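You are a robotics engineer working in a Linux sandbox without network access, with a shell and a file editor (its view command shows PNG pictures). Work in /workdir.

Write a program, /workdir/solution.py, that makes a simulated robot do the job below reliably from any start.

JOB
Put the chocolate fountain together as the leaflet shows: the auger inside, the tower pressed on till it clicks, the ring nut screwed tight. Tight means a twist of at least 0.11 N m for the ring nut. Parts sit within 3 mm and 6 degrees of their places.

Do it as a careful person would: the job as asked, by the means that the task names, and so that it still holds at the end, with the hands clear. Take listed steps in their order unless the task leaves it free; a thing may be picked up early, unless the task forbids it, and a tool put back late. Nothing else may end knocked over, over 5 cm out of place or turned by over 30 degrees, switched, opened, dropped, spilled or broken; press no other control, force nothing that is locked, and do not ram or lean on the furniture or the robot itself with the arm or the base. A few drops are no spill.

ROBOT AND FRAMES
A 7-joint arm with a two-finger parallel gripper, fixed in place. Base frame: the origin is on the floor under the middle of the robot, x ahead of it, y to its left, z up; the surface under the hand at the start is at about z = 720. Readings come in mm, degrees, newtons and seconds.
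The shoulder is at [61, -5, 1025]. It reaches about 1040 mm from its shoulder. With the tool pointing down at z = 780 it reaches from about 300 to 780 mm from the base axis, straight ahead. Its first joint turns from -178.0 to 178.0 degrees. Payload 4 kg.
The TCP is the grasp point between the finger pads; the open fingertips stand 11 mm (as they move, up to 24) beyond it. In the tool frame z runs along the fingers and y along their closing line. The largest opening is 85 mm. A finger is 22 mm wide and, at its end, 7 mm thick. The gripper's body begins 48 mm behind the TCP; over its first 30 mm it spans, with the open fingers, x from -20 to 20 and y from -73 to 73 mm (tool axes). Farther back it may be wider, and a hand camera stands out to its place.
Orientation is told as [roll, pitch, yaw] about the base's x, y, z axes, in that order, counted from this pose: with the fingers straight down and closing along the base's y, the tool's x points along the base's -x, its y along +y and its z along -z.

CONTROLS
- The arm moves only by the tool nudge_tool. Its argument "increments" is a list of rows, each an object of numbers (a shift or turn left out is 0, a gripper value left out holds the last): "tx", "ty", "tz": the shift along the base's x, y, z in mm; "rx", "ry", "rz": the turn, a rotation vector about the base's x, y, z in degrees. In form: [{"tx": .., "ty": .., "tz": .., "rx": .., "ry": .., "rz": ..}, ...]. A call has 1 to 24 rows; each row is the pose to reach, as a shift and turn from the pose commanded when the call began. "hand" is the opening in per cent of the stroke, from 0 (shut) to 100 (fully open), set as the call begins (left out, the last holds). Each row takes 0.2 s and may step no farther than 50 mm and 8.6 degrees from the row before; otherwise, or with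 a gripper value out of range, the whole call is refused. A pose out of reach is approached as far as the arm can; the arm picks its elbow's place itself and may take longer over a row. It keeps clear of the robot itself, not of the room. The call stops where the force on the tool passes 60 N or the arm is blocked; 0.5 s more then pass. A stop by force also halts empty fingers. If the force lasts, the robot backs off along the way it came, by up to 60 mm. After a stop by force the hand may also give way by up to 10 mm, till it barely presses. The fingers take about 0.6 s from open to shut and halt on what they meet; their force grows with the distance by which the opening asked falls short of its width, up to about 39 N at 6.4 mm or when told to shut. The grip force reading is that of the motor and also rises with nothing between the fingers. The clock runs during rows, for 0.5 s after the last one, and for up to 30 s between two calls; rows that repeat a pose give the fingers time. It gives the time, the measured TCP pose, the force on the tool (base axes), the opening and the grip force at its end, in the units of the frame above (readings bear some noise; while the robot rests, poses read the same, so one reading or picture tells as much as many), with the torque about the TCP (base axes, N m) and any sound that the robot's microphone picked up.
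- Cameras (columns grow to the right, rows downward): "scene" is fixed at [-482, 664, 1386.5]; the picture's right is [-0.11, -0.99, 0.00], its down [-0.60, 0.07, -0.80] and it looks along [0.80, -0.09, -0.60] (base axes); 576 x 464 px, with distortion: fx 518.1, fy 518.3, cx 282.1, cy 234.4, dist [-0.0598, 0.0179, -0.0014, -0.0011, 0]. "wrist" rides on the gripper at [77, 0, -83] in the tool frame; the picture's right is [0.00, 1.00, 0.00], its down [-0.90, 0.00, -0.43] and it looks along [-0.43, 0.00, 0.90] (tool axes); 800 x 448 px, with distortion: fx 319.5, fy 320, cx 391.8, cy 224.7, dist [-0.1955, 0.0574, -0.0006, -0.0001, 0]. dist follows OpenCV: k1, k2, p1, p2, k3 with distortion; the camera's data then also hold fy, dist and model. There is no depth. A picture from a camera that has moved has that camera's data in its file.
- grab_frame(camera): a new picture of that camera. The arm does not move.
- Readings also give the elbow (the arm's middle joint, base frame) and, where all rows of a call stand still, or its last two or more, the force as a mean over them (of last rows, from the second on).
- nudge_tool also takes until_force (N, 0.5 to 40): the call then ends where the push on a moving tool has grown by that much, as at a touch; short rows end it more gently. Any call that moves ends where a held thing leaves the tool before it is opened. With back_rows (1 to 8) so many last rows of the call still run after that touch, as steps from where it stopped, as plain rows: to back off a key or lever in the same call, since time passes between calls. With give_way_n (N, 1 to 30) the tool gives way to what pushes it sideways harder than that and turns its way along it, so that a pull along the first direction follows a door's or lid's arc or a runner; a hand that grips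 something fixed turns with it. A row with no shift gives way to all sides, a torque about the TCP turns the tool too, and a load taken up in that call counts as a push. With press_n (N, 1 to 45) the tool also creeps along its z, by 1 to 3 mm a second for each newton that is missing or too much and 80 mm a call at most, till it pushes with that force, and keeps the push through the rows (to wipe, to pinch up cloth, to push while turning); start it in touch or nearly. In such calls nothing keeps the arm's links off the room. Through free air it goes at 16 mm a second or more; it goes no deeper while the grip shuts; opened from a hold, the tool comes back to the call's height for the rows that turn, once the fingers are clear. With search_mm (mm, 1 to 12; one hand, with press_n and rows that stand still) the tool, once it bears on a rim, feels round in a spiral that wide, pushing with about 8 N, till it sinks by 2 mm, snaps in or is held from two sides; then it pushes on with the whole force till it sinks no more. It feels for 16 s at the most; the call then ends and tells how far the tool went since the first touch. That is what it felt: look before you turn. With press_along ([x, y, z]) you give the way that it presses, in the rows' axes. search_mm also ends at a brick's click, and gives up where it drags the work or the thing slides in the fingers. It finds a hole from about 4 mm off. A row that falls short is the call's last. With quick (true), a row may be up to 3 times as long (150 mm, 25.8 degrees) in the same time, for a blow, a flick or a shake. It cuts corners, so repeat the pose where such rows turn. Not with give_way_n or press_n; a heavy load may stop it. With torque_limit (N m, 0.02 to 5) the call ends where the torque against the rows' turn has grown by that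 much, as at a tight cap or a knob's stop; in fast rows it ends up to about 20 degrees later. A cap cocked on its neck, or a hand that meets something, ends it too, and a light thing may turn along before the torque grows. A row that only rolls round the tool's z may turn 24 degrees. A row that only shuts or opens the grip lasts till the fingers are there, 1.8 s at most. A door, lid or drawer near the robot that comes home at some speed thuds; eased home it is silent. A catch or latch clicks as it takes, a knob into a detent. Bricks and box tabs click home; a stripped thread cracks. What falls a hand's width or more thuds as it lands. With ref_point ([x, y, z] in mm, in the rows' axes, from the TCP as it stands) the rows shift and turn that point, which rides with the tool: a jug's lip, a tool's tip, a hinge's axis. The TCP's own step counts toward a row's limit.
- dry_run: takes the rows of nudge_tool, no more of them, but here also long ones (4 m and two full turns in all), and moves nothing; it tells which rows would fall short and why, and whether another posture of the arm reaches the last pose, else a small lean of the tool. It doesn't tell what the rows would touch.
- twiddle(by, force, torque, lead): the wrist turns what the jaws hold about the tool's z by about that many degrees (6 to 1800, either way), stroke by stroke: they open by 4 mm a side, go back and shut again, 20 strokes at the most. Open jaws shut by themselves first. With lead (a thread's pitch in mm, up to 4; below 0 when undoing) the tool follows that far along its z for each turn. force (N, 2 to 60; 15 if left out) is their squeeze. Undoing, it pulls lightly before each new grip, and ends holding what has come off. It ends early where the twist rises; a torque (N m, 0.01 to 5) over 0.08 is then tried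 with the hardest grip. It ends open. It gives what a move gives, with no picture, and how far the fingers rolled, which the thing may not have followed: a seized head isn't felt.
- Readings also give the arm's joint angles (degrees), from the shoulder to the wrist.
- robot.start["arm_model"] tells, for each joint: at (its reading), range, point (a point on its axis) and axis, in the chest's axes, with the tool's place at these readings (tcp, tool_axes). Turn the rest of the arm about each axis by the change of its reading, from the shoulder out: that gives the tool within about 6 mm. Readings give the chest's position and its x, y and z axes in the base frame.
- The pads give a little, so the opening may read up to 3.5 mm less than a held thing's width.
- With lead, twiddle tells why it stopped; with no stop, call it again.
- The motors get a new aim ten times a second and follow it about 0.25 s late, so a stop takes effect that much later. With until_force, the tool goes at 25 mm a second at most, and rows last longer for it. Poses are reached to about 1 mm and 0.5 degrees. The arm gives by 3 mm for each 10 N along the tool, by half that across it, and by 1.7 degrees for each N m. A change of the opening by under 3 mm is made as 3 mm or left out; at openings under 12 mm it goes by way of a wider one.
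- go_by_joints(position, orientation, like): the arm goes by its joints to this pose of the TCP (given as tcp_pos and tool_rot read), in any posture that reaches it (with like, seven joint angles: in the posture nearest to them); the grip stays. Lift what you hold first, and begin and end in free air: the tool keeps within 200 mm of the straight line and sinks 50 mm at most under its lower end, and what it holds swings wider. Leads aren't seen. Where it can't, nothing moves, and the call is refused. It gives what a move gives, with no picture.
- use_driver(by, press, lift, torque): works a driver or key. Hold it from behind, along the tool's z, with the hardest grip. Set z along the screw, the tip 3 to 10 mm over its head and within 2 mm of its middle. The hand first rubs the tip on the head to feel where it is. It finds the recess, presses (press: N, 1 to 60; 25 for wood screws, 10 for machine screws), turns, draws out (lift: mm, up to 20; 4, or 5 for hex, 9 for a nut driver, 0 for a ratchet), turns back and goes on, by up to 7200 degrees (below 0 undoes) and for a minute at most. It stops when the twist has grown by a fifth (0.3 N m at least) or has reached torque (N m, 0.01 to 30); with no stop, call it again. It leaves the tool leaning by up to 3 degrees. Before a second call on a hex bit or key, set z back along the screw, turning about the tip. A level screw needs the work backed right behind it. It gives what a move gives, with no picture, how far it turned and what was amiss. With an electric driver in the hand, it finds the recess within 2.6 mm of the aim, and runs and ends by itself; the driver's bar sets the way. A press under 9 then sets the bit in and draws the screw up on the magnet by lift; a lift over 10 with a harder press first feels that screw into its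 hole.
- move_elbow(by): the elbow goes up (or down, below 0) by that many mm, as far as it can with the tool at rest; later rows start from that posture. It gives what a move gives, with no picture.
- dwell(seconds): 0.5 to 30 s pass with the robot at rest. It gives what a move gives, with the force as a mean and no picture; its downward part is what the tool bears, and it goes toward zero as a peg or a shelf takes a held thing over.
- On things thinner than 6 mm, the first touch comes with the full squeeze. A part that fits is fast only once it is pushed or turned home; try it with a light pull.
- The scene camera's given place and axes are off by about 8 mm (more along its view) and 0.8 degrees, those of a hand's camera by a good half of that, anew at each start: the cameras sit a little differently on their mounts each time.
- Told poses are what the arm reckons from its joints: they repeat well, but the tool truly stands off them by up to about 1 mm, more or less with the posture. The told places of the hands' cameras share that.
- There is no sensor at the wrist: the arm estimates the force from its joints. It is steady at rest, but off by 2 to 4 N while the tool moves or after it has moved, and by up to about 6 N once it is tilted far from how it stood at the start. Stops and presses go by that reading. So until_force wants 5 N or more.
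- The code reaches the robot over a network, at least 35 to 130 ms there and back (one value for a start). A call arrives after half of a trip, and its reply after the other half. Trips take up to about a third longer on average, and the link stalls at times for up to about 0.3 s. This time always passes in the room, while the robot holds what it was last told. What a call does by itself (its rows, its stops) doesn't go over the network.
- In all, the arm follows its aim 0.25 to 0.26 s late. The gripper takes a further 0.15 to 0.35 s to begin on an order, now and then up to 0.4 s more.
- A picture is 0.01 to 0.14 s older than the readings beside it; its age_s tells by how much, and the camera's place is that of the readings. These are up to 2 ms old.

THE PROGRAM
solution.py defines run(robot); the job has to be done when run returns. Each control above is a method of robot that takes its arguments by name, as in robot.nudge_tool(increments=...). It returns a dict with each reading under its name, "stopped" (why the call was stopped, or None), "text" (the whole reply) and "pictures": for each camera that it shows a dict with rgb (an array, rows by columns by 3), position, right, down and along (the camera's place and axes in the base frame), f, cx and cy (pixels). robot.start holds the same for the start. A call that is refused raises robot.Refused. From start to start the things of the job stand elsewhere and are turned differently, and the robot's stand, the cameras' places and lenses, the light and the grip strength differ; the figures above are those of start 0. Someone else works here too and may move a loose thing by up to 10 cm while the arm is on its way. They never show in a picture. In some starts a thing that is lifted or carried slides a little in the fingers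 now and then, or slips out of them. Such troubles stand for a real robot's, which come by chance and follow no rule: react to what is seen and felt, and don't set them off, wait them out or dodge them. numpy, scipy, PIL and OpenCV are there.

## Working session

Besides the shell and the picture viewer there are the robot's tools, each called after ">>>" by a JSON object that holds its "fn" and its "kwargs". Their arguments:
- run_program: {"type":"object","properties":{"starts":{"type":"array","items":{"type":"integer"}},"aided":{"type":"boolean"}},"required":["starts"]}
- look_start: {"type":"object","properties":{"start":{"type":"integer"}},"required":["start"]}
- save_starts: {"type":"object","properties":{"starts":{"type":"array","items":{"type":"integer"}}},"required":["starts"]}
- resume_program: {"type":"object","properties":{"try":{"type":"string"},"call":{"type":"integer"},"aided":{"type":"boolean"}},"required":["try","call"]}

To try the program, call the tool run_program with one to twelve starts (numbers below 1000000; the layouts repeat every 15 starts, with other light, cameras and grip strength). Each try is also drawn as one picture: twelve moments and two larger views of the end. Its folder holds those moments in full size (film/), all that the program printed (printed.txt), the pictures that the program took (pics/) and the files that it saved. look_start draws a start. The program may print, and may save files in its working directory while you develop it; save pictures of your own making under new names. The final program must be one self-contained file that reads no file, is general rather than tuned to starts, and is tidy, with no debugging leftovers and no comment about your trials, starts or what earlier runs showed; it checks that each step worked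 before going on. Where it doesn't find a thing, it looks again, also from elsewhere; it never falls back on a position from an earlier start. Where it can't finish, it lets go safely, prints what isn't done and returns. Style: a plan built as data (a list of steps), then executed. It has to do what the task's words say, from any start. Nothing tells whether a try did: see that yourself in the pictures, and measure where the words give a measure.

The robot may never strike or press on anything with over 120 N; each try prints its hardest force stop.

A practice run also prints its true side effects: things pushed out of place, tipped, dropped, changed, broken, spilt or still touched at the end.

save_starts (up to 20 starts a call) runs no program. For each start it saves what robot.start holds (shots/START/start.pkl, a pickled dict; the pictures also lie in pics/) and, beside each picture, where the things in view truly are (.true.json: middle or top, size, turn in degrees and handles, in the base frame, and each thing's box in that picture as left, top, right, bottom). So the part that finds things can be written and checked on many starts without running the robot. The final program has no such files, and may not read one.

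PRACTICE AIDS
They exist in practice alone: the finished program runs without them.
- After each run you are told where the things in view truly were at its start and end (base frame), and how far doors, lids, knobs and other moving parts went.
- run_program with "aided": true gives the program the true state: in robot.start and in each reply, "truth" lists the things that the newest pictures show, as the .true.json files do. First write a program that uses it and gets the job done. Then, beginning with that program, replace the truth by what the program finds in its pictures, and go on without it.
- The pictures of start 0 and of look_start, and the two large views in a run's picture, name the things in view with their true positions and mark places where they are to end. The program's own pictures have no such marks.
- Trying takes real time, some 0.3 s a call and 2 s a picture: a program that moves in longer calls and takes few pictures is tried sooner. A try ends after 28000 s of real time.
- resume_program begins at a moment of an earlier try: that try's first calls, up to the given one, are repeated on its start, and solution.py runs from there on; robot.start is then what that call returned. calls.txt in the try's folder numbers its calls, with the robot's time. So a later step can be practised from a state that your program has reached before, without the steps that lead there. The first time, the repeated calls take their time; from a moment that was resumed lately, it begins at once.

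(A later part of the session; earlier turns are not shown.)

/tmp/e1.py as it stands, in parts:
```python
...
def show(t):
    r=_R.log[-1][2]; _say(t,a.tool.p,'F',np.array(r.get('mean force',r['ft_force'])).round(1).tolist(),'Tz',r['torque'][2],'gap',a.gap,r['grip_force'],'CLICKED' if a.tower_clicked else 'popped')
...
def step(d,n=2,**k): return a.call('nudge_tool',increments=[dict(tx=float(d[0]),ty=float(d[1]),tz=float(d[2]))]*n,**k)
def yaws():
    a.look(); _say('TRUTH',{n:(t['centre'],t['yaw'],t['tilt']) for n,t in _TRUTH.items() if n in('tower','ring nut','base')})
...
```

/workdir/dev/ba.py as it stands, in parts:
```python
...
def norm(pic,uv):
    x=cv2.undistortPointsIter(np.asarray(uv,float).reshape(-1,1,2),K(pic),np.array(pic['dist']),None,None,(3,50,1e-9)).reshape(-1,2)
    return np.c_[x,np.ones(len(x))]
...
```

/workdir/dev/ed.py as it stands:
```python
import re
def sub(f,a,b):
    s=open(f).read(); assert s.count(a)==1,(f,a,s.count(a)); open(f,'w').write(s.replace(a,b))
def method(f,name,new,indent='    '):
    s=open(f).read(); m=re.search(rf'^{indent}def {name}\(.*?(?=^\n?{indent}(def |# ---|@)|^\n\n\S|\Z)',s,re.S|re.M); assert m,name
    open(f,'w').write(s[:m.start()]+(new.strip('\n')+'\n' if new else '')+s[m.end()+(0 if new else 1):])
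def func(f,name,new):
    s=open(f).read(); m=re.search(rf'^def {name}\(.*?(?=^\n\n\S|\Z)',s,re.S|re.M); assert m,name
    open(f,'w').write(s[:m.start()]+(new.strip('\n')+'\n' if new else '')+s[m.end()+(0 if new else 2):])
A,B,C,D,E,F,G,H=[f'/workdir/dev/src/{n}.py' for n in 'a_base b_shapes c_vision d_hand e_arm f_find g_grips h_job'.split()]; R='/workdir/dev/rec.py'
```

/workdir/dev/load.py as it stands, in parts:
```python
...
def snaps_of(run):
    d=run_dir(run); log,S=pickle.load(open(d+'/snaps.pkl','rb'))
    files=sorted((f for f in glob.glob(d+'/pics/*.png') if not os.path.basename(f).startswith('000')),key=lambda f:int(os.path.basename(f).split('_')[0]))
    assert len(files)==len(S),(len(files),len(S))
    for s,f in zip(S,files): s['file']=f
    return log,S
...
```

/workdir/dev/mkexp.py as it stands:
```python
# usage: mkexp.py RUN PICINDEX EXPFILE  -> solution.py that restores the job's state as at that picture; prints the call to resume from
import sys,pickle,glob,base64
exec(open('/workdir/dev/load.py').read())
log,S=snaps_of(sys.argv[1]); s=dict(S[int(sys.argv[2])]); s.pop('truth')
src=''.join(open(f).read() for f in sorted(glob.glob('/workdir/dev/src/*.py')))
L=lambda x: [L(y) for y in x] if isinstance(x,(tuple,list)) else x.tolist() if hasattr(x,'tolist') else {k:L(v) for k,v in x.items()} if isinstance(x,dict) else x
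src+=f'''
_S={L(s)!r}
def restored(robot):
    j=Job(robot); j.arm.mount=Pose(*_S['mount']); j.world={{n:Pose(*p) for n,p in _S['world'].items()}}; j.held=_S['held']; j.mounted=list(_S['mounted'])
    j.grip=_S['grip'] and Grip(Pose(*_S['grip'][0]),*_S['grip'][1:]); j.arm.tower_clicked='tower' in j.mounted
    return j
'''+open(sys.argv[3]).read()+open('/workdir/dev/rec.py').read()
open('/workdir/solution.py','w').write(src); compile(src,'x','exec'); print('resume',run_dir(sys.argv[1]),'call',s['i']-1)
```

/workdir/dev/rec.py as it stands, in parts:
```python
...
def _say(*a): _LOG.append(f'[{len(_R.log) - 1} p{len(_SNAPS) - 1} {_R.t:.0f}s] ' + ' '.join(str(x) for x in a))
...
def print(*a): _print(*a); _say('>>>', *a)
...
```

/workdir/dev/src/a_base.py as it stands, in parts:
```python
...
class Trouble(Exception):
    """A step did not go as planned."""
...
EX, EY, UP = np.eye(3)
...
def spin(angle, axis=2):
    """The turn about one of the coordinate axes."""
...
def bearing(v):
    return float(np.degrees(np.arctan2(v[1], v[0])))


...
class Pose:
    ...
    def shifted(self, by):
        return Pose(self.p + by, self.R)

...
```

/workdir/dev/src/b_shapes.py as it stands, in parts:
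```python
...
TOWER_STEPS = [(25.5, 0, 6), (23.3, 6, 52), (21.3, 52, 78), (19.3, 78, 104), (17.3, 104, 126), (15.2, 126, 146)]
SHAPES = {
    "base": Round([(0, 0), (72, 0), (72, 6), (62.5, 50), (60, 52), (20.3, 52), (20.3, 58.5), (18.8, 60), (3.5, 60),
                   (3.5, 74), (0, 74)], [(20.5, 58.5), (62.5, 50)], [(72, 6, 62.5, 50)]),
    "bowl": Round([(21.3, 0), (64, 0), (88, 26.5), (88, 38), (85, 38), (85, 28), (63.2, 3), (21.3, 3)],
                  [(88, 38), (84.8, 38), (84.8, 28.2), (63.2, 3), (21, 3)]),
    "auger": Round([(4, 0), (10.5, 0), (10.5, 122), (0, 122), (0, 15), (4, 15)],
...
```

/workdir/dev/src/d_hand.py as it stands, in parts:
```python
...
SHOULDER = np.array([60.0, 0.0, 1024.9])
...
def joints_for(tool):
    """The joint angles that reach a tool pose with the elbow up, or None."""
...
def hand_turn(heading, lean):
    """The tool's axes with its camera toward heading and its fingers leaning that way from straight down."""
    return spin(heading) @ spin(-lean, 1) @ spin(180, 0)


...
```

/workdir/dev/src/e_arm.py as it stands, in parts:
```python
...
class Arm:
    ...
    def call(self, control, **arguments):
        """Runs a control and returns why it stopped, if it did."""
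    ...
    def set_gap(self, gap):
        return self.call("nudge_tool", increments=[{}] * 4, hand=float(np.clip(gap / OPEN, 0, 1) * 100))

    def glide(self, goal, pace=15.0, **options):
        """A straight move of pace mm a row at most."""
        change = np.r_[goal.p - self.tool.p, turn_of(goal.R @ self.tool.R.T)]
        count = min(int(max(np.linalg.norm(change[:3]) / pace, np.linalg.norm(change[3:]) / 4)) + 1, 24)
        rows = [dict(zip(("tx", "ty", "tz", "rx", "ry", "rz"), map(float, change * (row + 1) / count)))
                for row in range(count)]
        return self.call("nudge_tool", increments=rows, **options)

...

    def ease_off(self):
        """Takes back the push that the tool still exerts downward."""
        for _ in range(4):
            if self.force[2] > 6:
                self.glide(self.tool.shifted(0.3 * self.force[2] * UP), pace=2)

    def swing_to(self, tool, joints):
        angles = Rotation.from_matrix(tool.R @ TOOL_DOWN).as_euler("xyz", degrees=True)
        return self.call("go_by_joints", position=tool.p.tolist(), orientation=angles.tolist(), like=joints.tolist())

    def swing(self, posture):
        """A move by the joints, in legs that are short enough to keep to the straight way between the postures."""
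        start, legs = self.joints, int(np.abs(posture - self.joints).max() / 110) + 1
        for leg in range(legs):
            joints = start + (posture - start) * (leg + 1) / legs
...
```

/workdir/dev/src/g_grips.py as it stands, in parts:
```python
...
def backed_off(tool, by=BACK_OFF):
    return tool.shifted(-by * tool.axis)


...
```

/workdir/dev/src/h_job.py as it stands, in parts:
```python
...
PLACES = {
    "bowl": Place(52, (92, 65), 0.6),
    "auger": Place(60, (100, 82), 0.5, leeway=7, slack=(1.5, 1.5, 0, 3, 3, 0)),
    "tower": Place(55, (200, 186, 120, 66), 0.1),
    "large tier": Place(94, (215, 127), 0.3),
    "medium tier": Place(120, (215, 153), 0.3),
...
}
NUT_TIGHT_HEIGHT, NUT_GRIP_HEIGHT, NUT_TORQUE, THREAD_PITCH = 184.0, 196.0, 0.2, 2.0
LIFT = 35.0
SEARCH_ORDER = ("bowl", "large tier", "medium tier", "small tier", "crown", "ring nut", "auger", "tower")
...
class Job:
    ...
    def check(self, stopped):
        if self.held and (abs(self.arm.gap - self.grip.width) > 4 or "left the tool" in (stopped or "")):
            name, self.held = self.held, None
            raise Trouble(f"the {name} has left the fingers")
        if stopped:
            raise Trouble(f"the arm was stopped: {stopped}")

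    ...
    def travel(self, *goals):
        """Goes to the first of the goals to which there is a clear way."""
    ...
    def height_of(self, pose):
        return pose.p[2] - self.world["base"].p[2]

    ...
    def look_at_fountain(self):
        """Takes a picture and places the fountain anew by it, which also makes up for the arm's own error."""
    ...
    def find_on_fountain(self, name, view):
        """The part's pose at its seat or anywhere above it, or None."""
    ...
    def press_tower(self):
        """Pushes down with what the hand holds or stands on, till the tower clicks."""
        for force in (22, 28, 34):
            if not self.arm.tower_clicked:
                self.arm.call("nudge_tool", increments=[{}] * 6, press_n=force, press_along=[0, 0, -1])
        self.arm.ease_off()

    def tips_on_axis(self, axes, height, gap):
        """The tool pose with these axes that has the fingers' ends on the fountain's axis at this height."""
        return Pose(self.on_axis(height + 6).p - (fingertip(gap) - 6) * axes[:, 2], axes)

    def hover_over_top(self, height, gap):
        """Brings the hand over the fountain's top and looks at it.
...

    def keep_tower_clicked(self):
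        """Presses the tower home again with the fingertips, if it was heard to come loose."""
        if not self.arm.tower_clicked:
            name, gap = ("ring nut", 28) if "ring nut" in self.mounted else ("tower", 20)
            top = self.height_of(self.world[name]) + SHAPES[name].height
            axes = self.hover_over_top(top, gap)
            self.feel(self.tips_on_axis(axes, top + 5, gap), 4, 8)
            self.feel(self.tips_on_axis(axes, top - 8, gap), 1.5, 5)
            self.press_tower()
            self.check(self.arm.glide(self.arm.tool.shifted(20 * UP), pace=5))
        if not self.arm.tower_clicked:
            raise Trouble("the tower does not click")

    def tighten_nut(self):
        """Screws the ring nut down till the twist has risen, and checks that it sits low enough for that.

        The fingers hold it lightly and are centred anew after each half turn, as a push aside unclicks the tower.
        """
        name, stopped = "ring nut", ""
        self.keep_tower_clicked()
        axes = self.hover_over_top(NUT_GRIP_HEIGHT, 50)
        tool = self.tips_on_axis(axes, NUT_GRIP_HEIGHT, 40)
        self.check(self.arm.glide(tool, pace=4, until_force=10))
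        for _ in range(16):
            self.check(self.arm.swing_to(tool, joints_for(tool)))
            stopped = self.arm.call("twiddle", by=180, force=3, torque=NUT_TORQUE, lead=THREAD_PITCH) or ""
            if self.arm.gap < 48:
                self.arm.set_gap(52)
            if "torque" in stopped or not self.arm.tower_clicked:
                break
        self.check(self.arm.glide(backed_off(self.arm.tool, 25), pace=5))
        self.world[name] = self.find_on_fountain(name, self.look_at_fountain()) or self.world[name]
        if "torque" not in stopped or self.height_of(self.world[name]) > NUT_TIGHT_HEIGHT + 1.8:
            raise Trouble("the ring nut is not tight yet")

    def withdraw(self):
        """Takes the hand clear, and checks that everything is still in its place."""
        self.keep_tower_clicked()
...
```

```bash
cd /workdir; export OMP_NUM_THREADS=1 OPENBLAS_NUM_THREADS=1; cat > /tmp/a.py <<'E'
exec(open('/workdir/dev/load.py').read())
log,S=snaps_of('020_start15')
for i in list(range(353,360))+list(range(370,377))+list(range(384,394)):
    n,kw,r=log[i]
    if n=='grab_frame': continue
    k={a:b for a,b in kw.items() if a not in('increments','like','position','orientation')}
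    print(i,n,k,r['time'],r['tcp_pos'],r['ft_force'],r['torque'],r['finger_gap'],r['grip_force'],r.get('heard'),(r['stopped'] or '')[:50])
print(log[359][2]['text'])
print(log[373][2]['text'])
for k in range(57,len(S)):
    print(k,{n:(t['centre'],t['yaw'],t['tilt']) for n,t in S[k]['truth'].items() if n in('tower','ring nut','base','crown')})
E
python3 /tmp/a.py
```

```text
353 nudge_tool {'until_force': 10} 584.4 [323.9, 633.5, 944.8] [-2.4, 0.0, 2.0] [0.09, -0.41, 0.04] 50.2 0.0 None 
354 go_by_joints {} 585.2 [323.9, 633.6, 944.5] [-2.3, 0.1, 2.0] [0.08, -0.41, 0.03] 50.2 0.0 None 
355 twiddle {'by': 180, 'force': 3, 'torque': 0.2, 'lead': 2.0} 594.9 [322.9, 633.5, 944.4] [-2.1, 0.5, 1.9] [-0.26, -0.16, -0.03] 58.9 0.1 None 
356 go_by_joints {} 604.6 [323.8, 633.7, 944.9] [-0.5, 1.7, 3.0] [-0.18, 0.06, 0.01] 58.9 0.0 None 
357 twiddle {'by': 180, 'force': 3, 'torque': 0.2, 'lead': 2.0} 614.0 [322.6, 633.3, 943.9] [-1.1, 1.2, 2.2] [-0.23, -0.07, -0.01] 58.9 0.0 None 
358 go_by_joints {} 623.7 [323.7, 633.9, 945.2] [0.2, 0.1, 4.2] [0.13, 0.12, -0.07] 58.9 0.0 None 
359 twiddle {'by': 180, 'force': 3, 'torque': 0.2, 'lead': 2.0} 633.2 [322.7, 632.1, 944.6] [-1.4, 2.9, 0.7] [-0.2, -0.15, -0.02] 58.9 0.1 pop 
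371 nudge_tool {'until_force': 8} 661.2 [324.0, 632.8, 964.8] [0.1, 0.5, 2.7] [-0.07, 0.06, -0.01] 28.1 0.1 None 
372 nudge_tool {'until_force': 5} 663.3 [323.9, 632.5, 959.4] [-1.9, 0.2, 3.2] [0.04, -0.04, 0.12] 28.5 0.3 None stopped in row 7: the force on the tool changed by
373 nudge_tool {'press_n': 22, 'press_along': [0, 0, -1]} 665.6 [323.9, 632.5, 959.1] [-2.6, -1.1, 21.5] [-0.26, -0.28, 0.21] 29.3 2.0 None 
374 nudge_tool {'press_n': 28, 'press_along': [0, 0, -1]} 668.0 [323.6, 632.6, 958.9] [-3.0, -3.5, 28.5] [-0.41, 0.15, 0.04] 29.6 3.6 None 
375 nudge_tool {'press_n': 34, 'press_along': [0, 0, -1]} 669.9 [323.7, 633.0, 960.0] [-1.1, 0.1, 5.2] [-0.08, -0.05, 0.0] 24.3 1.1 None stopped in row 6: the held thing left the tool; th
376 nudge_tool {} 671.5 [324.4, 633.5, 978.9] [-1.4, 2.0, 3.8] [-0.36, -0.32, 0.06] 28.5 0.0 None 
384 nudge_tool {'until_force': 8} 683.0 [324.5, 634.0, 964.6] [0.1, 0.7, 1.0] [0.04, 0.01, 0.08] 28.5 0.0 None 
385 nudge_tool {'until_force': 5} 685.1 [323.7, 633.9, 959.1] [-2.1, -0.9, 3.2] [0.18, -0.36, 0.12] 28.5 0.4 None stopped in row 7: the force on the tool changed by
386 nudge_tool {'press_n': 22, 'press_along': [0, 0, -1]} 687.5 [322.8, 632.9, 959.2] [-3.5, -2.4, 21.9] [-0.13, -0.09, 0.1] 27.4 9.1 None 
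387 nudge_tool {'press_n': 28, 'press_along': [0, 0, -1]} 689.9 [322.5, 632.9, 958.4] [-2.3, -3.6, 26.8] [-0.41, 0.14, 0.02] 30.4 3.9 None 
388 nudge_tool {'press_n': 34, 'press_along': [0, 0, -1]} 691.7 [322.7, 633.1, 959.1] [-2.8, -6.1, 33.8] [-0.29, 0.21, 0.11] 25.5 3.6 None 
389 nudge_tool {} 693.5 [322.7, 633.1, 959.2] [-1.7, -1.7, 21.4] [-0.08, 0.14, 0.09] 25.1 2.0 None 
390 nudge_tool {} 694.9 [322.8, 633.3, 959.3] [-1.4, -1.0, 15.0] [0.0, 0.12, 0.09] 24.7 1.4 None 
391 nudge_tool {} 696.1 [322.9, 633.4, 959.3] [-1.5, -0.9, 10.6] [0.05, 0.07, 0.1] 24.7 1.6 None 
392 nudge_tool {} 697.1 [322.9, 633.4, 959.4] [-1.2, -0.1, 7.3] [0.11, 0.03, 0.11] 24.7 1.3 None 
393 nudge_tool {} 698.1 [324.0, 633.0, 966.7] [-1.8, 1.7, 0.9] [-0.19, -0.18, 0.04] 28.5 0.3 None stopped in row 4: the held thing left the tool; th
time: 633.2
tcp_pos: [322.7, 632.1, 944.6]
tool_rot: [-0.1, -0.1, 127.4]
ft_force: [-1.4, 2.9, 0.7]
mean force: [-1.46, 2.96, 0.53]
torque: [-0.2, -0.15, -0.02]
finger_gap: 58.9
grip_force: 0.1
joint angles: [69.8, 61.8, 14.2, 22.8, -12.5, 95.9, -116.9]
elbow: [193.1, 347.0, 1221.8]
chest position: [-0.0, -0.2, 1024.9]
chest axes: [[1.0, 0.0, 0.0], [0.0, 1.0, 0.0], [0.0, 0.0, 1.0]]
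heard: pop
fingers rolled: 180.0
strokes: 2
time: 665.6
tcp_pos: [323.9, 632.5, 959.1]
tool_rot: [0.4, 0.5, -52.6]
ft_force: [-2.6, -1.1, 21.5]
mean force: [-2.76, -1.43, 18.32]
torque: [-0.26, -0.28, 0.21]
finger_gap: 29.3
grip_force: 2.0
joint angles: [67.1, 62.0, -0.5, 19.6, 0.2, 97.7, 60.2]
elbow: [210.0, 340.0, 1222.1]
joints allow a turn about the tool's z of: [240.0, -120.0]
chest position: [-0.2, -0.6, 1024.9]
chest axes: [[1.0, 0.0, 0.0002], [0.0, 1.0, 0.0005], [-0.0002, -0.0005, 1.0]]
57 {'crown': ([322.0, 634.0, 912.0], -5.0, 0), 'tower': ([322.0, 633.0, 854.0], -106.0, 0), 'ring nut': ([323.0, 634.0, 943.0], 102.0, 0), 'base': ([322.0, 633.0, 763.0], -45.0, 0)}
58 {'crown': ([323.0, 633.0, 912.0], -5.0, 0), 'tower': ([322.0, 633.0, 854.0], -106.0, 0), 'ring nut': ([322.0, 633.0, 927.0], 102.0, 0), 'base': ([322.0, 633.0, 763.0], -45.0, 0)}
59 {'crown': ([323.0, 633.0, 912.0], -5.0, 0), 'tower': ([322.0, 633.0, 854.0], -106.0, 0), 'ring nut': ([322.0, 633.0, 927.0], 102.0, 0), 'base': ([322.0, 633.0, 763.0], -45.0, 0)}
60 {'crown': ([323.0, 633.0, 912.0], -42.0, 0), 'tower': ([322.0, 633.0, 854.0], -143.0, 0), 'ring nut': ([322.0, 633.0, 924.0], -77.0, 0), 'base': ([322.0, 633.0, 763.0], -45.0, 0)}
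61 {'crown': ([323.0, 633.0, 912.0], -42.0, 0), 'tower': ([322.0, 633.0, 854.0], -143.0, 0), 'ring nut': ([322.0, 633.0, 924.0], -77.0, 0), 'base': ([322.0, 633.0, 763.0], -45.0, 0)}
62 {'crown': ([323.0, 633.0, 912.0], -42.0, 0), 'tower': ([322.0, 633.0, 854.0], -143.0, 0), 'ring nut': ([322.0, 633.0, 924.0], -78.0, 0), 'base': ([322.0, 633.0, 763.0], -45.0, 0)}
63 {'crown': ([323.0, 633.0, 912.0], -42.0, 0), 'tower': ([323.0, 633.0, 854.0], -142.0, 0), 'ring nut': ([323.0, 633.0, 924.0], -78.0, 0), 'base': ([322.0, 633.0, 763.0], -45.0, 0)}
64 {'crown': ([323.0, 634.0, 912.0], -42.0, 0), 'tower': ([323.0, 634.0, 854.0], -142.0, 0), 'ring nut': ([323.0, 634.0, 924.0], -78.0, 0), 'base': ([322.0, 634.0, 763.0], -45.0, 0)}
65 {'crown': ([323.0, 634.0, 912.0], -42.0, 0), 'tower': ([323.0, 634.0, 854.0], -142.0, 0), 'ring nut': ([323.0, 634.0, 924.0], -78.0, 0), 'base': ([323.0, 634.0, 763.0], -45.0, 0)}
66 {'crown': ([323.0, 634.0, 912.0], -42.0, 0), 'tower': ([323.0, 634.0, 854.0], -142.0, 0), 'ring nut': ([323.0, 634.0, 924.0], -78.0, 0), 'base': ([323.0, 634.0, 763.0], -45.0, 0)}
67 {'crown': ([324.0, 635.0, 912.0], -42.0, 0), 'tower': ([323.0, 634.0, 854.0], -142.0, 0), 'ring nut': ([323.0, 634.0, 924.0], -78.0, 0), 'base': ([323.0, 634.0, 763.0], -45.0, 0)}
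68 {'crown': ([324.0, 635.0, 912.0], -42.0, 0), 'tower': ([323.0, 635.0, 854.0], -142.0, 0), 'ring nut': ([323.0, 635.0, 924.0], -78.0, 0), 'base': ([323.0, 634.0, 763.0], -45.0, 0)}
69 {'crown': ([324.0, 635.0, 912.0], -42.0, 0), 'tower': ([323.0, 635.0, 854.0], -142.0, 0), 'ring nut': ([323.0, 635.0, 924.0], -78.0, 0), 'base': ([323.0, 635.0, 763.0], -45.0, 0)}
```

```bash
cd /workdir; export OMP_NUM_THREADS=1 OPENBLAS_NUM_THREADS=1; cp /tmp/e0.py dev/e0.py; cat dev/e0.py > /tmp/e1.py; cat >> /tmp/e1.py <<'E'
def run(robot):
    global j,a
    j=restored(robot); a=j.arm
    axes=j.hover_over_top(NUT_GRIP_HEIGHT,50); tool=j.tips_on_axis(axes,NUT_GRIP_HEIGHT,40)
    a.glide(tool,pace=4,until_force=10); yaws()
    for k in range(8):
        a.swing_to(tool,joints_for(tool))
        st=a.call('twiddle',by=90,force=3,torque=0.2,lead=2.0); yaws()
        if st and 'torque' in st: break
E
python3 dev/mkexp.py 020_start15 60 /tmp/e1.py
```

```text
resume /workdir/runs/020_start15 call 361
```

>>> {"fn": "resume_program", "kwargs": {"try": "020_start15", "call": 361, "aided": true}}

```text
start 15: the program ran to its end; ended at 767 s after 42 calls; force stops 0; side effects: none; picture: runs/021_start15/film.png
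truly, at the start (base frame, mm): crown middle [2.0, 691.0, 731.0], turned 21.0 degrees; fountain bowl middle [177.0, 778.0, 745.0], turned -45.0 degrees; auger middle [460.0, 559.0, 787.0], turned -45.0 degrees; large tier middle [421.0, 392.0, 739.0], turned -45.0 degrees; medium tier middle [145.0, 626.0, 739.0], turned -45.0 degrees; small tier middle [265.0, 455.0, 739.0], turned 13.0 degrees; fountain tower middle [544.0, 439.0, 748.0], turned 160.0 degrees; ring nut middle [331.0, 328.0, 734.0], turned -134.0 degrees
truly, at the end (base frame, mm): crown middle [323.0, 633.0, 912.0], turned -144.0 degrees; fountain bowl middle [322.0, 633.0, 797.0], turned -93.0 degrees; auger middle [322.0, 633.0, 847.0], turned -40.0 degrees; large tier middle [323.0, 633.0, 833.0], turned 12.0 degrees; medium tier middle [323.0, 633.0, 859.0], turned 171.0 degrees; small tier middle [322.0, 633.0, 885.0], turned 109.0 degrees; fountain tower middle [323.0, 633.0, 854.0], turned 116.0 degrees; ring nut middle [323.0, 633.0, 921.0], turned -77.0 degrees; fountain base middle [322.0, 633.0, 763.0], turned -45.0 degrees; chocolate fountain kit board middle [290.0, 601.0, 730.0], turned -45.0 degrees; chocolate fountain leaflet middle [437.0, 834.0, 853.0], turned -44.0 degrees
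```

```bash
cd /workdir; cut -c1-240 runs/021_start15/log.txt
```

```text
[10 p1 657s] TRUTH {'tower': ([322.0, 633.0, 854.0], -143.0, 0), 'ring nut': ([322.0, 633.0, 924.0], -77.0, 0), 'base': ([322.0, 633.0, 763.0], -45.0, 0)}
[12 p1 666s] twiddle heard None |  [324.1, 632.5, 944.9] [-1.0, 0.5, 1.4] 58.9 90.0
[14 p2 667s] TRUTH {'tower': ([323.0, 633.0, 854.0], -148.0, 0), 'ring nut': ([323.0, 633.0, 924.0], -167.0, 0), 'base': ([322.0, 633.0, 763.0], -45.0, 0)}
[16 p2 680s] twiddle heard None |  [323.4, 633.5, 944.4] [-0.8, 0.5, 2.0] 58.9 90.0
[18 p3 681s] TRUTH {'tower': ([323.0, 633.0, 854.0], -148.0, 0), 'ring nut': ([323.0, 633.0, 923.0], 103.0, 0), 'base': ([322.0, 633.0, 763.0], -45.0, 0)}
[20 p3 695s] twiddle heard None |  [323.2, 633.4, 945.0] [-1.6, 0.3, 2.2] 58.9 90.0
[22 p4 696s] TRUTH {'tower': ([322.0, 634.0, 854.0], -152.0, 0), 'ring nut': ([322.0, 634.0, 923.0], 12.0, 0), 'base': ([322.0, 633.0, 763.0], -45.0, 0)}
[24 p4 709s] twiddle heard None |  [323.2, 632.7, 945.1] [-1.0, 0.6, 1.7] 58.9 90.0
[26 p5 710s] TRUTH {'tower': ([322.0, 634.0, 854.0], -152.0, 0), 'ring nut': ([322.0, 634.0, 922.0], -78.0, 0), 'base': ([322.0, 633.0, 763.0], -45.0, 0)}
[28 p5 723s] twiddle heard None |  [323.1, 632.3, 945.0] [-1.6, 1.3, 0.1] 58.9 90.0
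[30 p6 724s] TRUTH {'tower': ([322.0, 634.0, 854.0], -152.0, 0), 'ring nut': ([322.0, 634.0, 922.0], -167.0, 0), 'base': ([322.0, 633.0, 763.0], -45.0, 0)}
[32 p6 737s] twiddle heard None |  [323.1, 632.9, 945.1] [-0.9, -0.1, 1.4] 58.9 90.0
[34 p7 738s] TRUTH {'tower': ([322.0, 634.0, 854.0], -153.0, 0), 'ring nut': ([322.0, 634.0, 921.0], 102.0, 0), 'base': ([322.0, 633.0, 763.0], -45.0, 0)}
[36 p7 752s] twiddle heard None |  [323.2, 633.2, 944.9] [-1.0, -0.7, 2.4] 58.9 90.0
[38 p8 753s] TRUTH {'tower': ([323.0, 633.0, 854.0], -156.0, 0), 'ring nut': ([323.0, 633.0, 921.0], 12.0, 0), 'base': ([322.0, 633.0, 763.0], -45.0, 0)}
[40 p8 766s] twiddle heard None |  [323.1, 633.2, 945.4] [-2.2, -0.5, 3.5] 58.9 90.0
[42 p9 767s] TRUTH {'tower': ([323.0, 633.0, 854.0], 116.0, 0), 'ring nut': ([323.0, 633.0, 921.0], -77.0, 0), 'base': ([322.0, 633.0, 763.0], -45.0, 0)}
[42 p9 767s] CPU 4 s
```

```bash
cd /workdir; export OMP_NUM_THREADS=1 OPENBLAS_NUM_THREADS=1; cat dev/e0.py > /tmp/e1.py; cat >> /tmp/e1.py <<'E'
def run(robot):
    global j,a
    j=restored(robot); a=j.arm; a.tower_clicked=False
    axes=j.hover_over_top(NUT_GRIP_HEIGHT,50); tool=j.tips_on_axis(axes,NUT_GRIP_HEIGHT,40)
    a.glide(tool,pace=4,until_force=10); a.swing_to(tool,joints_for(tool)); show('at nut')
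    a.set_gap(44); a.set_gap(38); show('gripped'); yaws()
    for k in range(4):
        step([0,0,1.5],3); show('up'); yaws()
    for k in range(8):
        step([0,0,-1.5],3); show('down'); yaws()
    a.set_gap(52); show('open'); yaws()
E
python3 dev/mkexp.py 020_start15 60 /tmp/e1.py
```

```text
resume /workdir/runs/020_start15 call 361
```

>>> {"fn": "resume_program", "kwargs": {"try": "020_start15", "call": 361, "aided": true}}

```text
start 15: the program ran to its end; ended at 697 s after 52 calls; force stops 0; side effects: none; picture: runs/022_start15/film.png
truly, at the start (base frame, mm): crown middle [2.0, 691.0, 731.0], turned 21.0 degrees; fountain bowl middle [177.0, 778.0, 745.0], turned -45.0 degrees; auger middle [460.0, 559.0, 787.0], turned -45.0 degrees; large tier middle [421.0, 392.0, 739.0], turned -45.0 degrees; medium tier middle [145.0, 626.0, 739.0], turned -45.0 degrees; small tier middle [265.0, 455.0, 739.0], turned 13.0 degrees; fountain tower middle [544.0, 439.0, 748.0], turned 160.0 degrees; ring nut middle [331.0, 328.0, 734.0], turned -134.0 degrees
truly, at the end (base frame, mm): crown middle [323.0, 634.0, 913.0], turned -42.0 degrees; fountain bowl middle [322.0, 633.0, 797.0], turned -93.0 degrees; auger middle [322.0, 633.0, 847.0], turned -40.0 degrees; large tier middle [323.0, 633.0, 835.0], turned 112.0 degrees; medium tier middle [323.0, 634.0, 861.0], turned -88.0 degrees; small tier middle [323.0, 634.0, 887.0], turned -149.0 degrees; fountain tower middle [322.0, 633.0, 855.0], turned -142.0 degrees; ring nut middle [322.0, 633.0, 926.0], turned -77.0 degrees; fountain base middle [322.0, 633.0, 763.0], turned -45.0 degrees; chocolate fountain kit board middle [290.0, 601.0, 730.0], turned -45.0 degrees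; chocolate fountain leaflet middle [437.0, 834.0, 853.0], turned -44.0 degrees
```

```bash
cd /workdir; cut -c1-200 runs/022_start15/log.txt | sed "s/'base'.*//"
```

```text
[9 p0 657s] at nut [323.8 633.2 945.6] F [-0.6, 1.1, 2.7] Tz 0.07 gap 49.8 0.1 popped
[11 p0 660s] gripped [323.3 632.9 945.8] F [-1.0, -0.5, 4.9] Tz -0.05 gap 39.5 17.8 popped
[13 p1 661s] TRUTH {'tower': ([322.0, 633.0, 854.0], -143.0, 0), 'ring nut': ([323.0, 633.0, 925.0], -77.0, 0), 
[14 p1 663s] up [323.4 633.  945.8] F [-0.6, -0.3, 2.5] Tz -0.07 gap 39.5 17.3 popped
[16 p2 664s] TRUTH {'tower': ([322.0, 633.0, 854.0], -143.0, 0), 'ring nut': ([323.0, 633.0, 925.0], -77.0, 0), 
[17 p2 666s] up [323.2 633.3 947.3] F [-0.8, 1.0, 0.5] Tz 0.19 gap 39.5 17.8 popped
[19 p3 667s] TRUTH {'tower': ([322.0, 633.0, 856.0], -143.0, 0), 'ring nut': ([323.0, 633.0, 926.0], -77.0, 0), 
[20 p3 668s] up [323.4 633.9 948.7] F [-1.1, 0.9, -0.0] Tz 0.0 gap 39.5 17.8 popped
[22 p4 669s] TRUTH {'tower': ([323.0, 633.0, 857.0], -143.0, 0), 'ring nut': ([323.0, 634.0, 928.0], -77.0, 0), 
[23 p4 671s] up [323.6 633.7 949.7] F [-0.6, 0.4, 0.8] Tz 0.03 gap 39.5 17.5 popped
[25 p5 672s] TRUTH {'tower': ([323.0, 634.0, 858.0], -143.0, 0), 'ring nut': ([323.0, 634.0, 929.0], -77.0, 0), 
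[26 p5 674s] down [323.5 633.7 948.6] F [-0.2, 0.1, 1.0] Tz 0.04 gap 39.5 17.5 popped
[28 p6 675s] TRUTH {'tower': ([323.0, 634.0, 857.0], -143.0, 0), 'ring nut': ([323.0, 634.0, 928.0], -77.0, 0), 
[29 p6 676s] down [323.5 633.2 947.1] F [-0.8, 1.1, 1.0] Tz 0.07 gap 39.5 17.3 popped
[31 p7 677s] TRUTH {'tower': ([323.0, 633.0, 856.0], -143.0, 0), 'ring nut': ([323.0, 633.0, 926.0], -77.0, 0), 
[32 p7 679s] down [323.6 633.3 947. ] F [-1.1, 1.2, 2.3] Tz 0.05 gap 39.5 17.5 popped
[34 p8 680s] TRUTH {'tower': ([323.0, 633.0, 855.0], -143.0, 0), 'ring nut': ([323.0, 634.0, 926.0], -77.0, 0), 
[35 p8 682s] down [323.5 633.3 946.9] F [-1.2, 1.0, 6.0] Tz 0.05 gap 39.5 17.1 popped
[37 p9 683s] TRUTH {'tower': ([323.0, 633.0, 855.0], -143.0, 0), 'ring nut': ([323.0, 634.0, 926.0], -77.0, 0), 
[38 p9 684s] down [323.5 633.4 946.9] F [-1.2, 0.9, 7.3] Tz 0.05 gap 39.5 17.9 popped
[40 p10 685s] TRUTH {'tower': ([323.0, 634.0, 855.0], -143.0, 0), 'ring nut': ([323.0, 634.0, 926.0], -77.0, 0), 
[41 p10 687s] down [323.4 633.5 946.8] F [-1.3, 0.6, 9.7] Tz 0.05 gap 39.5 17.2 popped
[43 p11 688s] TRUTH {'tower': ([323.0, 634.0, 855.0], -143.0, 0), 'ring nut': ([323.0, 634.0, 926.0], -77.0, 0), 
[44 p11 690s] down [323.1 633.6 946.7] F [-1.4, 0.3, 10.7] Tz 0.04 gap 39.5 17.1 popped
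[46 p12 690s] TRUTH {'tower': ([323.0, 634.0, 855.0], -142.0, 0), 'ring nut': ([323.0, 634.0, 926.0], -77.0, 0), 
[47 p12 692s] down [323.3 633.6 946.6] F [-1.0, 0.4, 12.0] Tz 0.13 gap 39.5 17.6 popped
[49 p13 693s] TRUTH {'tower': ([323.0, 634.0, 855.0], -142.0, 0), 'ring nut': ([323.0, 634.0, 926.0], -77.0, 0), 
[50 p13 696s] open [323.2 633.5 946.8] F [-0.3, 0.9, 3.0] Tz 0.1 gap 52.1 0.2 popped
[52 p14 697s] TRUTH {'tower': ([322.0, 633.0, 855.0], -142.0, 0), 'ring nut': ([322.0, 633.0, 926.0], -77.0, 0), 
[52 p14 697s] CPU 5 s
```

```bash
cd /workdir; export OMP_NUM_THREADS=1 OPENBLAS_NUM_THREADS=1
cat dev/e0.py > /tmp/e1.py; cat >> /tmp/e1.py <<'E'
def run(robot):
    global j,a
    j=restored(robot); a=j.arm; a.tower_clicked=False
    for k in range(7):
        axes=j.hover_over_top(NUT_GRIP_HEIGHT,50); tool=j.tips_on_axis(axes,NUT_GRIP_HEIGHT,40)
        a.glide(tool,pace=4,until_force=10); a.swing_to(tool,joints_for(tool))
        a.set_gap(44); a.set_gap(38); show('gripped')
        for m in range(6):
            if a.tower_clicked: step(spin(70*k)[:,0]*1.0,3); show('side')
        a.glide(tool.shifted(5*UP),pace=2); show('lifted')
        a.glide(tool.shifted(1.5*UP),pace=2); a.set_gap(50); show('opened')
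        a.glide(j.tips_on_axis(axes,186,50),pace=1.5,until_force=5); show('touch')
        for f in (22,25,29):
            if not a.tower_clicked: a.call("nudge_tool", increments=[{}] * 6, press_n=f, press_along=[0, 0, -1]); show(f'press {f}')
        a.glide(a.tool.shifted(12*UP),pace=3); show('off'); yaws()
E
python3 dev/mkexp.py 020_start15 60 /tmp/e1.py
cat > /tmp/a.py <<'E'
exec(open('/workdir/dev/load.py').read())
log,S=pickle.load(open('runs/021_start15/snaps.pkl','rb'))
for i,(n,kw,r) in enumerate(log):
    if n in('twiddle','go_by_joints'): print(i,n,r['tcp_pos'],r['joint angles'],r.get('strokes'))
E
python3 /tmp/a.py
```

```text
resume /workdir/runs/020_start15 call 361
2 go_by_joints [315.2, 613.3, 1009.7] [67.4, 58.2, 1.0, 18.5, -0.9, 103.2, -119.7] None
3 go_by_joints [318.5, 618.3, 1016.0] [67.1, 60.1, -0.4, 13.1, 0.2, 106.0, -30.0] None
4 go_by_joints [319.8, 623.6, 1022.0] [66.6, 61.0, -6.1, 10.2, 5.4, 106.9, 59.5] None
5 go_by_joints [323.6, 632.9, 982.9] [67.1, 60.5, -0.5, 18.4, 0.2, 99.1, 60.1] None
11 go_by_joints [323.4, 633.2, 945.2] [67.2, 62.8, -0.5, 20.4, 0.4, 96.9, 60.0] None
12 twiddle [324.1, 632.5, 944.9] [68.6, 62.1, 8.3, 21.9, -7.6, 96.1, -28.0] 2
15 go_by_joints [323.8, 632.8, 944.9] [67.0, 62.5, -1.8, 21.2, 1.7, 96.3, 59.9] None
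16 twiddle [323.4, 633.5, 944.4] [68.4, 62.9, 6.9, 20.1, -6.3, 97.4, -28.6] 2
19 go_by_joints [323.9, 633.3, 945.0] [66.7, 62.8, -3.0, 20.5, 2.4, 96.8, 59.8] None
20 twiddle [323.2, 633.4, 945.0] [68.3, 62.5, 6.2, 20.9, -5.6, 96.7, -28.8] 2
23 go_by_joints [323.9, 633.1, 945.2] [66.7, 62.9, -3.7, 20.4, 3.3, 96.8, 59.5] None
24 twiddle [323.2, 632.7, 945.1] [68.1, 62.3, 5.2, 21.4, -4.8, 96.3, -28.9] 2
27 go_by_joints [323.6, 633.0, 945.4] [67.2, 62.6, -1.2, 20.8, 1.2, 96.6, 59.7] None
28 twiddle [323.1, 632.3, 945.0] [68.7, 62.0, 7.6, 22.1, -6.5, 96.0, -28.2] 2
31 go_by_joints [324.1, 632.8, 945.1] [66.9, 62.7, -2.4, 20.7, 2.3, 96.6, 59.6] None
32 twiddle [323.1, 632.9, 945.1] [68.4, 62.2, 6.3, 21.6, -5.7, 96.3, -28.8] 2
35 go_by_joints [323.6, 633.1, 945.2] [66.6, 62.4, -3.9, 21.3, 3.5, 96.2, 59.4] None
36 twiddle [323.2, 633.2, 944.9] [68.1, 62.5, 5.2, 21.0, -4.6, 96.6, -28.9] 2
39 go_by_joints [323.5, 633.2, 945.3] [67.1, 62.5, -0.6, 20.9, 0.4, 96.5, 59.9] None
40 twiddle [323.1, 633.2, 945.4] [68.6, 62.5, 8.1, 20.8, -7.3, 96.9, -28.2] 2
```

>>> {"fn": "resume_program", "kwargs": {"try": "020_start15", "call": 361, "aided": true}}

```text
start 15: the program ran to its end; ended at 675 s after 21 calls; force stops 0; side effects: none; picture: runs/023_start15/film.png
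truly, at the start (base frame, mm): crown middle [2.0, 691.0, 731.0], turned 21.0 degrees; fountain bowl middle [177.0, 778.0, 745.0], turned -45.0 degrees; auger middle [460.0, 559.0, 787.0], turned -45.0 degrees; large tier middle [421.0, 392.0, 739.0], turned -45.0 degrees; medium tier middle [145.0, 626.0, 739.0], turned -45.0 degrees; small tier middle [265.0, 455.0, 739.0], turned 13.0 degrees; fountain tower middle [544.0, 439.0, 748.0], turned 160.0 degrees; ring nut middle [331.0, 328.0, 734.0], turned -134.0 degrees
truly, at the end (base frame, mm): crown middle [323.0, 633.0, 912.0], turned -42.0 degrees; fountain bowl middle [322.0, 633.0, 797.0], turned -93.0 degrees; auger middle [322.0, 633.0, 847.0], turned -40.0 degrees; large tier middle [322.0, 633.0, 834.0], turned 113.0 degrees; medium tier middle [323.0, 633.0, 860.0], turned -87.0 degrees; small tier middle [323.0, 633.0, 886.0], turned -148.0 degrees; fountain tower middle [322.0, 633.0, 854.0], turned -142.0 degrees; ring nut middle [322.0, 633.0, 925.0], turned -77.0 degrees; fountain base middle [322.0, 633.0, 763.0], turned -45.0 degrees; chocolate fountain kit board middle [290.0, 601.0, 730.0], turned -45.0 degrees; chocolate fountain leaflet middle [437.0, 834.0, 853.0], turned -44.0 degrees
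Traceback (most recent call last):
  File "solution.py", line 1603, in run
    try: _run(_R)
         ~~~~^^^^
  File "solution.py", line 1534, in run
    axes=j.hover_over_top(NUT_GRIP_HEIGHT,50); tool=j.tips_on_axis(axes,NUT_GRIP_HEIGHT,40)
  File "solution.py", line 1387, in hover_over_top
    self.travel(*hovers)
    ~~~~~~~~~~~^^^^^^^^^
  File "solution.py", line 1048, in travel
    self.check(self.arm.swing(posture))
    ~~~~~~~~~~^^^^^^^^^^^^^^^^^^^^^^^^^
  File "solution.py", line 1030, in check
    raise Trouble(f"the arm was stopped: {stopped}")
<run_path>.Trouble: the arm was stopped: the held thing left the tool; the commanded pose is now the measured one
```

```bash
cd /workdir; cut -c1-200 runs/023_start15/log.txt | sed "s/'ring nut.*'base'/b/; s/Tz.*gap//" | grep -v TOUCH
```

```text
[11 p0 660s] gripped [323.5 633.3 945.6] F [-1.0, -0.3, 4.0]  39.5 17.6 popped
[12 p0 661s] lifted [324.1 632.8 947.4] F [0.8, 1.3, -1.0]  39.5 17.5 popped
[14 p0 663s] opened [323.3 633.8 949.3] F [-0.1, 0.2, 2.5]  50.2 0.1 popped
[15 p0 666s] touch [323.4 633.4 939.6] F [-2.0, 0.1, 3.6]  50.2 0.5 popped
[16 p0 669s] nudge_tool heard snap |  [323.0, 633.9, 938.5] [0.5, -0.2, 17.4] 49.0 
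[16 p0 669s] press 22 [323.  633.9 938.5] F [-3.0, -1.2, 17.2]  49.0 4.9 CLICKED
[17 p0 670s] off [322.9 633.8 938.8] F [1.1, 2.3, 5.3]  47.5 0.9 CLICKED
[19 p1 671s] TRUTH {'tower': ([322.0, 633.0, 854.0], -142.0, 0), b: ([322.0, 633.0, 763.0], -45.0, 0)}
[21 p1 674s] go_by_joints heard None | the held thing left the tool [322.9, 631.3, 949.9] [-3.1, 1.4, 5.7] 50.5 
[21 p1 674s] >>> Traceback (most recent call last):
  File "solution.py", line 1603, in run
    try: _run(_R)
         ~~~~^^^^
  File "solution.py", line 1534, in run
    axes=j.hover_over_top(NUT_GRIP_HEIGHT,50); tool=j.tips_on_axis(axes,NUT_GRIP_HEIGHT,40)
  File "solution.py", line 1387, in hover_over_top
    self.travel(*hovers)
    ~~~~~~~~~~~^^^^^^^^^
  File "solution.py", line 1048, in travel
    self.check(self.arm.swing(posture))
    ~~~~~~~~~~^^^^^^^^^^^^^^^^^^^^^^^^^
  File "solution.py", line 1030, in check
    raise Trouble(f"the arm was stopped: {stopped}")
<run_path>.Trouble: the arm was stopped: the held thing left the tool; the commanded pose is now the measured one

[21 p1 674s] CPU 2 s
```

```bash
cd /workdir; export OMP_NUM_THREADS=1 OPENBLAS_NUM_THREADS=1; cat > /tmp/p.py <<'E'
exec(open('/workdir/dev/ed.py').read())
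method(E,'ease_off','''
    def ease_off(self):
        """Takes back the push that the tool still exerts downward."""
        for _ in range(4):
            if self.force[2] > 6:
                self.glide(self.tool.shifted(0.3 * self.force[2] * UP), pace=2)

    def draw_back(self, goal, pace=4.0):
        """Takes the empty hand to the goal. It goes on after stops, which come where the fingers leave something."""
        for _ in range(5):
            self.glide(goal, pace)
            if np.linalg.norm(goal.p - self.tool.p) < 2:
                break
''')
method(H,'keep_tower_clicked','''
    def keep_tower_clicked(self):
        """Clicks the tower home again if it was heard to come loose: it is lifted over its catch, then pressed."""
        if self.arm.tower_clicked:
            return
        width = 2 * (SHAPES["ring nut"].radius if "ring nut" in self.mounted else TOWER_STEPS[-1][0])
        bearer, spread = ("crown", 50) if "crown" in self.mounted else ("tower", 20)
        top = PLACES[bearer].seat + SHAPES[bearer].height
        tool = self.reach_round_top(width)
        self.arm.set_gap(width + 4)
        self.arm.set_gap(width - 2)
        self.arm.draw_back(tool.shifted(5 * UP), pace=2)
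        self.arm.glide(tool.shifted(2 * UP), pace=1)
        self.arm.set_gap(width + 10)
        self.arm.draw_back(self.tips_on_axis(tool.R, top + 8, spread))
        self.arm.set_gap(spread)
        self.arm.glide(self.tips_on_axis(tool.R, top - 5, spread), pace=1.5, until_force=5)
        self.press_tower()
        self.arm.draw_back(self.tips_on_axis(tool.R, 222, spread))
        if not self.arm.tower_clicked:
            raise Trouble("the tower does not click")
''')
method(H,'hover_over_top','''
    def reach_round_top(self, width):
        """Brings the open fingers down round the fountain's top, as upright as they reach there. Returns that pose."""
        out, gap = bearing(self.world["base"].p - SHOULDER), width + 10
        for lean, twist in product((0, 1, 2, 3, 4, 6, 8), (-45, -20, -70, 0, 30)):
            axes = hand_turn(out, lean) @ spin(twist)
            hovers = [self.tips_on_axis(hand_turn(out, lean + more) @ spin(twist), 235, gap) for more in (0, 2, 4, 7)]
            if joints_for(self.tips_on_axis(axes, TOP_GRIP + 6, gap)) is not None and any(map(self.route_to, hovers)):
                self.arm.set_gap(gap)
                self.travel(*hovers)
                self.look_at_fountain()
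                tool = self.tips_on_axis(axes, TOP_GRIP, width)
                self.check(self.arm.glide(tool, pace=4, until_force=10))
                self.arm.swing_to(tool, joints_for(tool))
                return tool
        raise Trouble("the fountain's top is out of reach")
''')
sub(H,'for force in (22, 28, 34):','for force in (22, 25, 29, 34):')
sub(H,'NUT_TIGHT_HEIGHT, NUT_GRIP_HEIGHT, NUT_TORQUE, THREAD_PITCH = 184.0, 196.0, 0.2, 2.0\nLIFT = 35.0','NUT_TIGHT_HEIGHT, NUT_TORQUE, THREAD_PITCH = 184.0, 0.2, 2.0\nLIFT, TOP_GRIP = 35.0, 195.0')
method(H,'tighten_nut','''
    def tighten_nut(self):
        """Screws the ring nut down till the twist has risen, and checks that it sits low enough for that.

        The fingers hold it lightly and are centred anew after each quarter turn, as a push aside unclicks the tower.
        """
        name, stopped = "ring nut", ""
        if self.height_of(self.world[name]) < PLACES[name].seat - 1:
            self.keep_tower_clicked()
        tool = self.reach_round_top(2 * SHAPES[name].radius)
        for stroke in range(24):
            stopped = self.arm.call("twiddle", by=90, force=2.5, torque=NUT_TORQUE, lead=THREAD_PITCH) or ""
            if self.arm.gap < 48:
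                self.arm.set_gap(52)
            if "torque" in stopped or (stroke > 2 and not self.arm.tower_clicked):
                break
            self.arm.swing_to(tool, joints_for(tool))
        self.arm.draw_back(backed_off(self.arm.tool, 30))
        self.world[name] = self.find_on_fountain(name, self.look_at_fountain()) or self.world[name]
        if not self.arm.tower_clicked:
            raise Trouble("the tower has come loose")
        if "torque" not in stopped or self.height_of(self.world[name]) > NUT_TIGHT_HEIGHT + 1.8:
            raise Trouble("the ring nut is not tight yet")
''')
E
python3 /tmp/p.py; cat dev/e0.py > /tmp/e1.py; cat >> /tmp/e1.py <<'E'
def run(robot):
    global j,a
    j=restored(robot); a=j.arm; a.tower_clicked=False
    for k in range(8):
        try: j.keep_tower_clicked()
        except Trouble as t: _say('TROUBLE',t)
        show('done'); yaws()
        if not a.tower_clicked: continue
        tool=j.reach_round_top(40)
        a.set_gap(44); a.set_gap(38); show('gripped')
        for m in range(6):
            if a.tower_clicked: step(spin(70*k)[:,0]*0.7,3); show('side')
        a.set_gap(50); a.draw_back(tool.shifted(30*UP)); show('left')
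E
python3 dev/mkexp.py 020_start15 60 /tmp/e1.py
```

```text
resume /workdir/runs/020_start15 call 361
```

>>> {"fn": "resume_program", "kwargs": {"try": "020_start15", "call": 361, "aided": true}}

```text
start 15: the program ran to its end; ended at 985 s after 244 calls; force stops 0; side effects: none; picture: runs/024_start15/film.png
truly, at the start (base frame, mm): crown middle [2.0, 691.0, 731.0], turned 21.0 degrees; fountain bowl middle [177.0, 778.0, 745.0], turned -45.0 degrees; auger middle [460.0, 559.0, 787.0], turned -45.0 degrees; large tier middle [421.0, 392.0, 739.0], turned -45.0 degrees; medium tier middle [145.0, 626.0, 739.0], turned -45.0 degrees; small tier middle [265.0, 455.0, 739.0], turned 13.0 degrees; fountain tower middle [544.0, 439.0, 748.0], turned 160.0 degrees; ring nut middle [331.0, 328.0, 734.0], turned -134.0 degrees
truly, at the end (base frame, mm): crown middle [323.0, 633.0, 912.0], turned -54.0 degrees; fountain bowl middle [322.0, 633.0, 797.0], turned -93.0 degrees; auger middle [323.0, 633.0, 847.0], turned -42.0 degrees; large tier middle [322.0, 633.0, 833.0], turned 109.0 degrees; medium tier middle [322.0, 634.0, 859.0], turned -90.0 degrees; small tier middle [322.0, 634.0, 885.0], turned -151.0 degrees; fountain tower middle [322.0, 633.0, 854.0], turned -145.0 degrees; ring nut middle [322.0, 633.0, 924.0], turned -82.0 degrees; fountain base middle [322.0, 633.0, 763.0], turned -45.0 degrees; chocolate fountain kit board middle [290.0, 601.0, 730.0], turned -45.0 degrees; chocolate fountain leaflet middle [437.0, 834.0, 853.0], turned -44.0 degrees
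```

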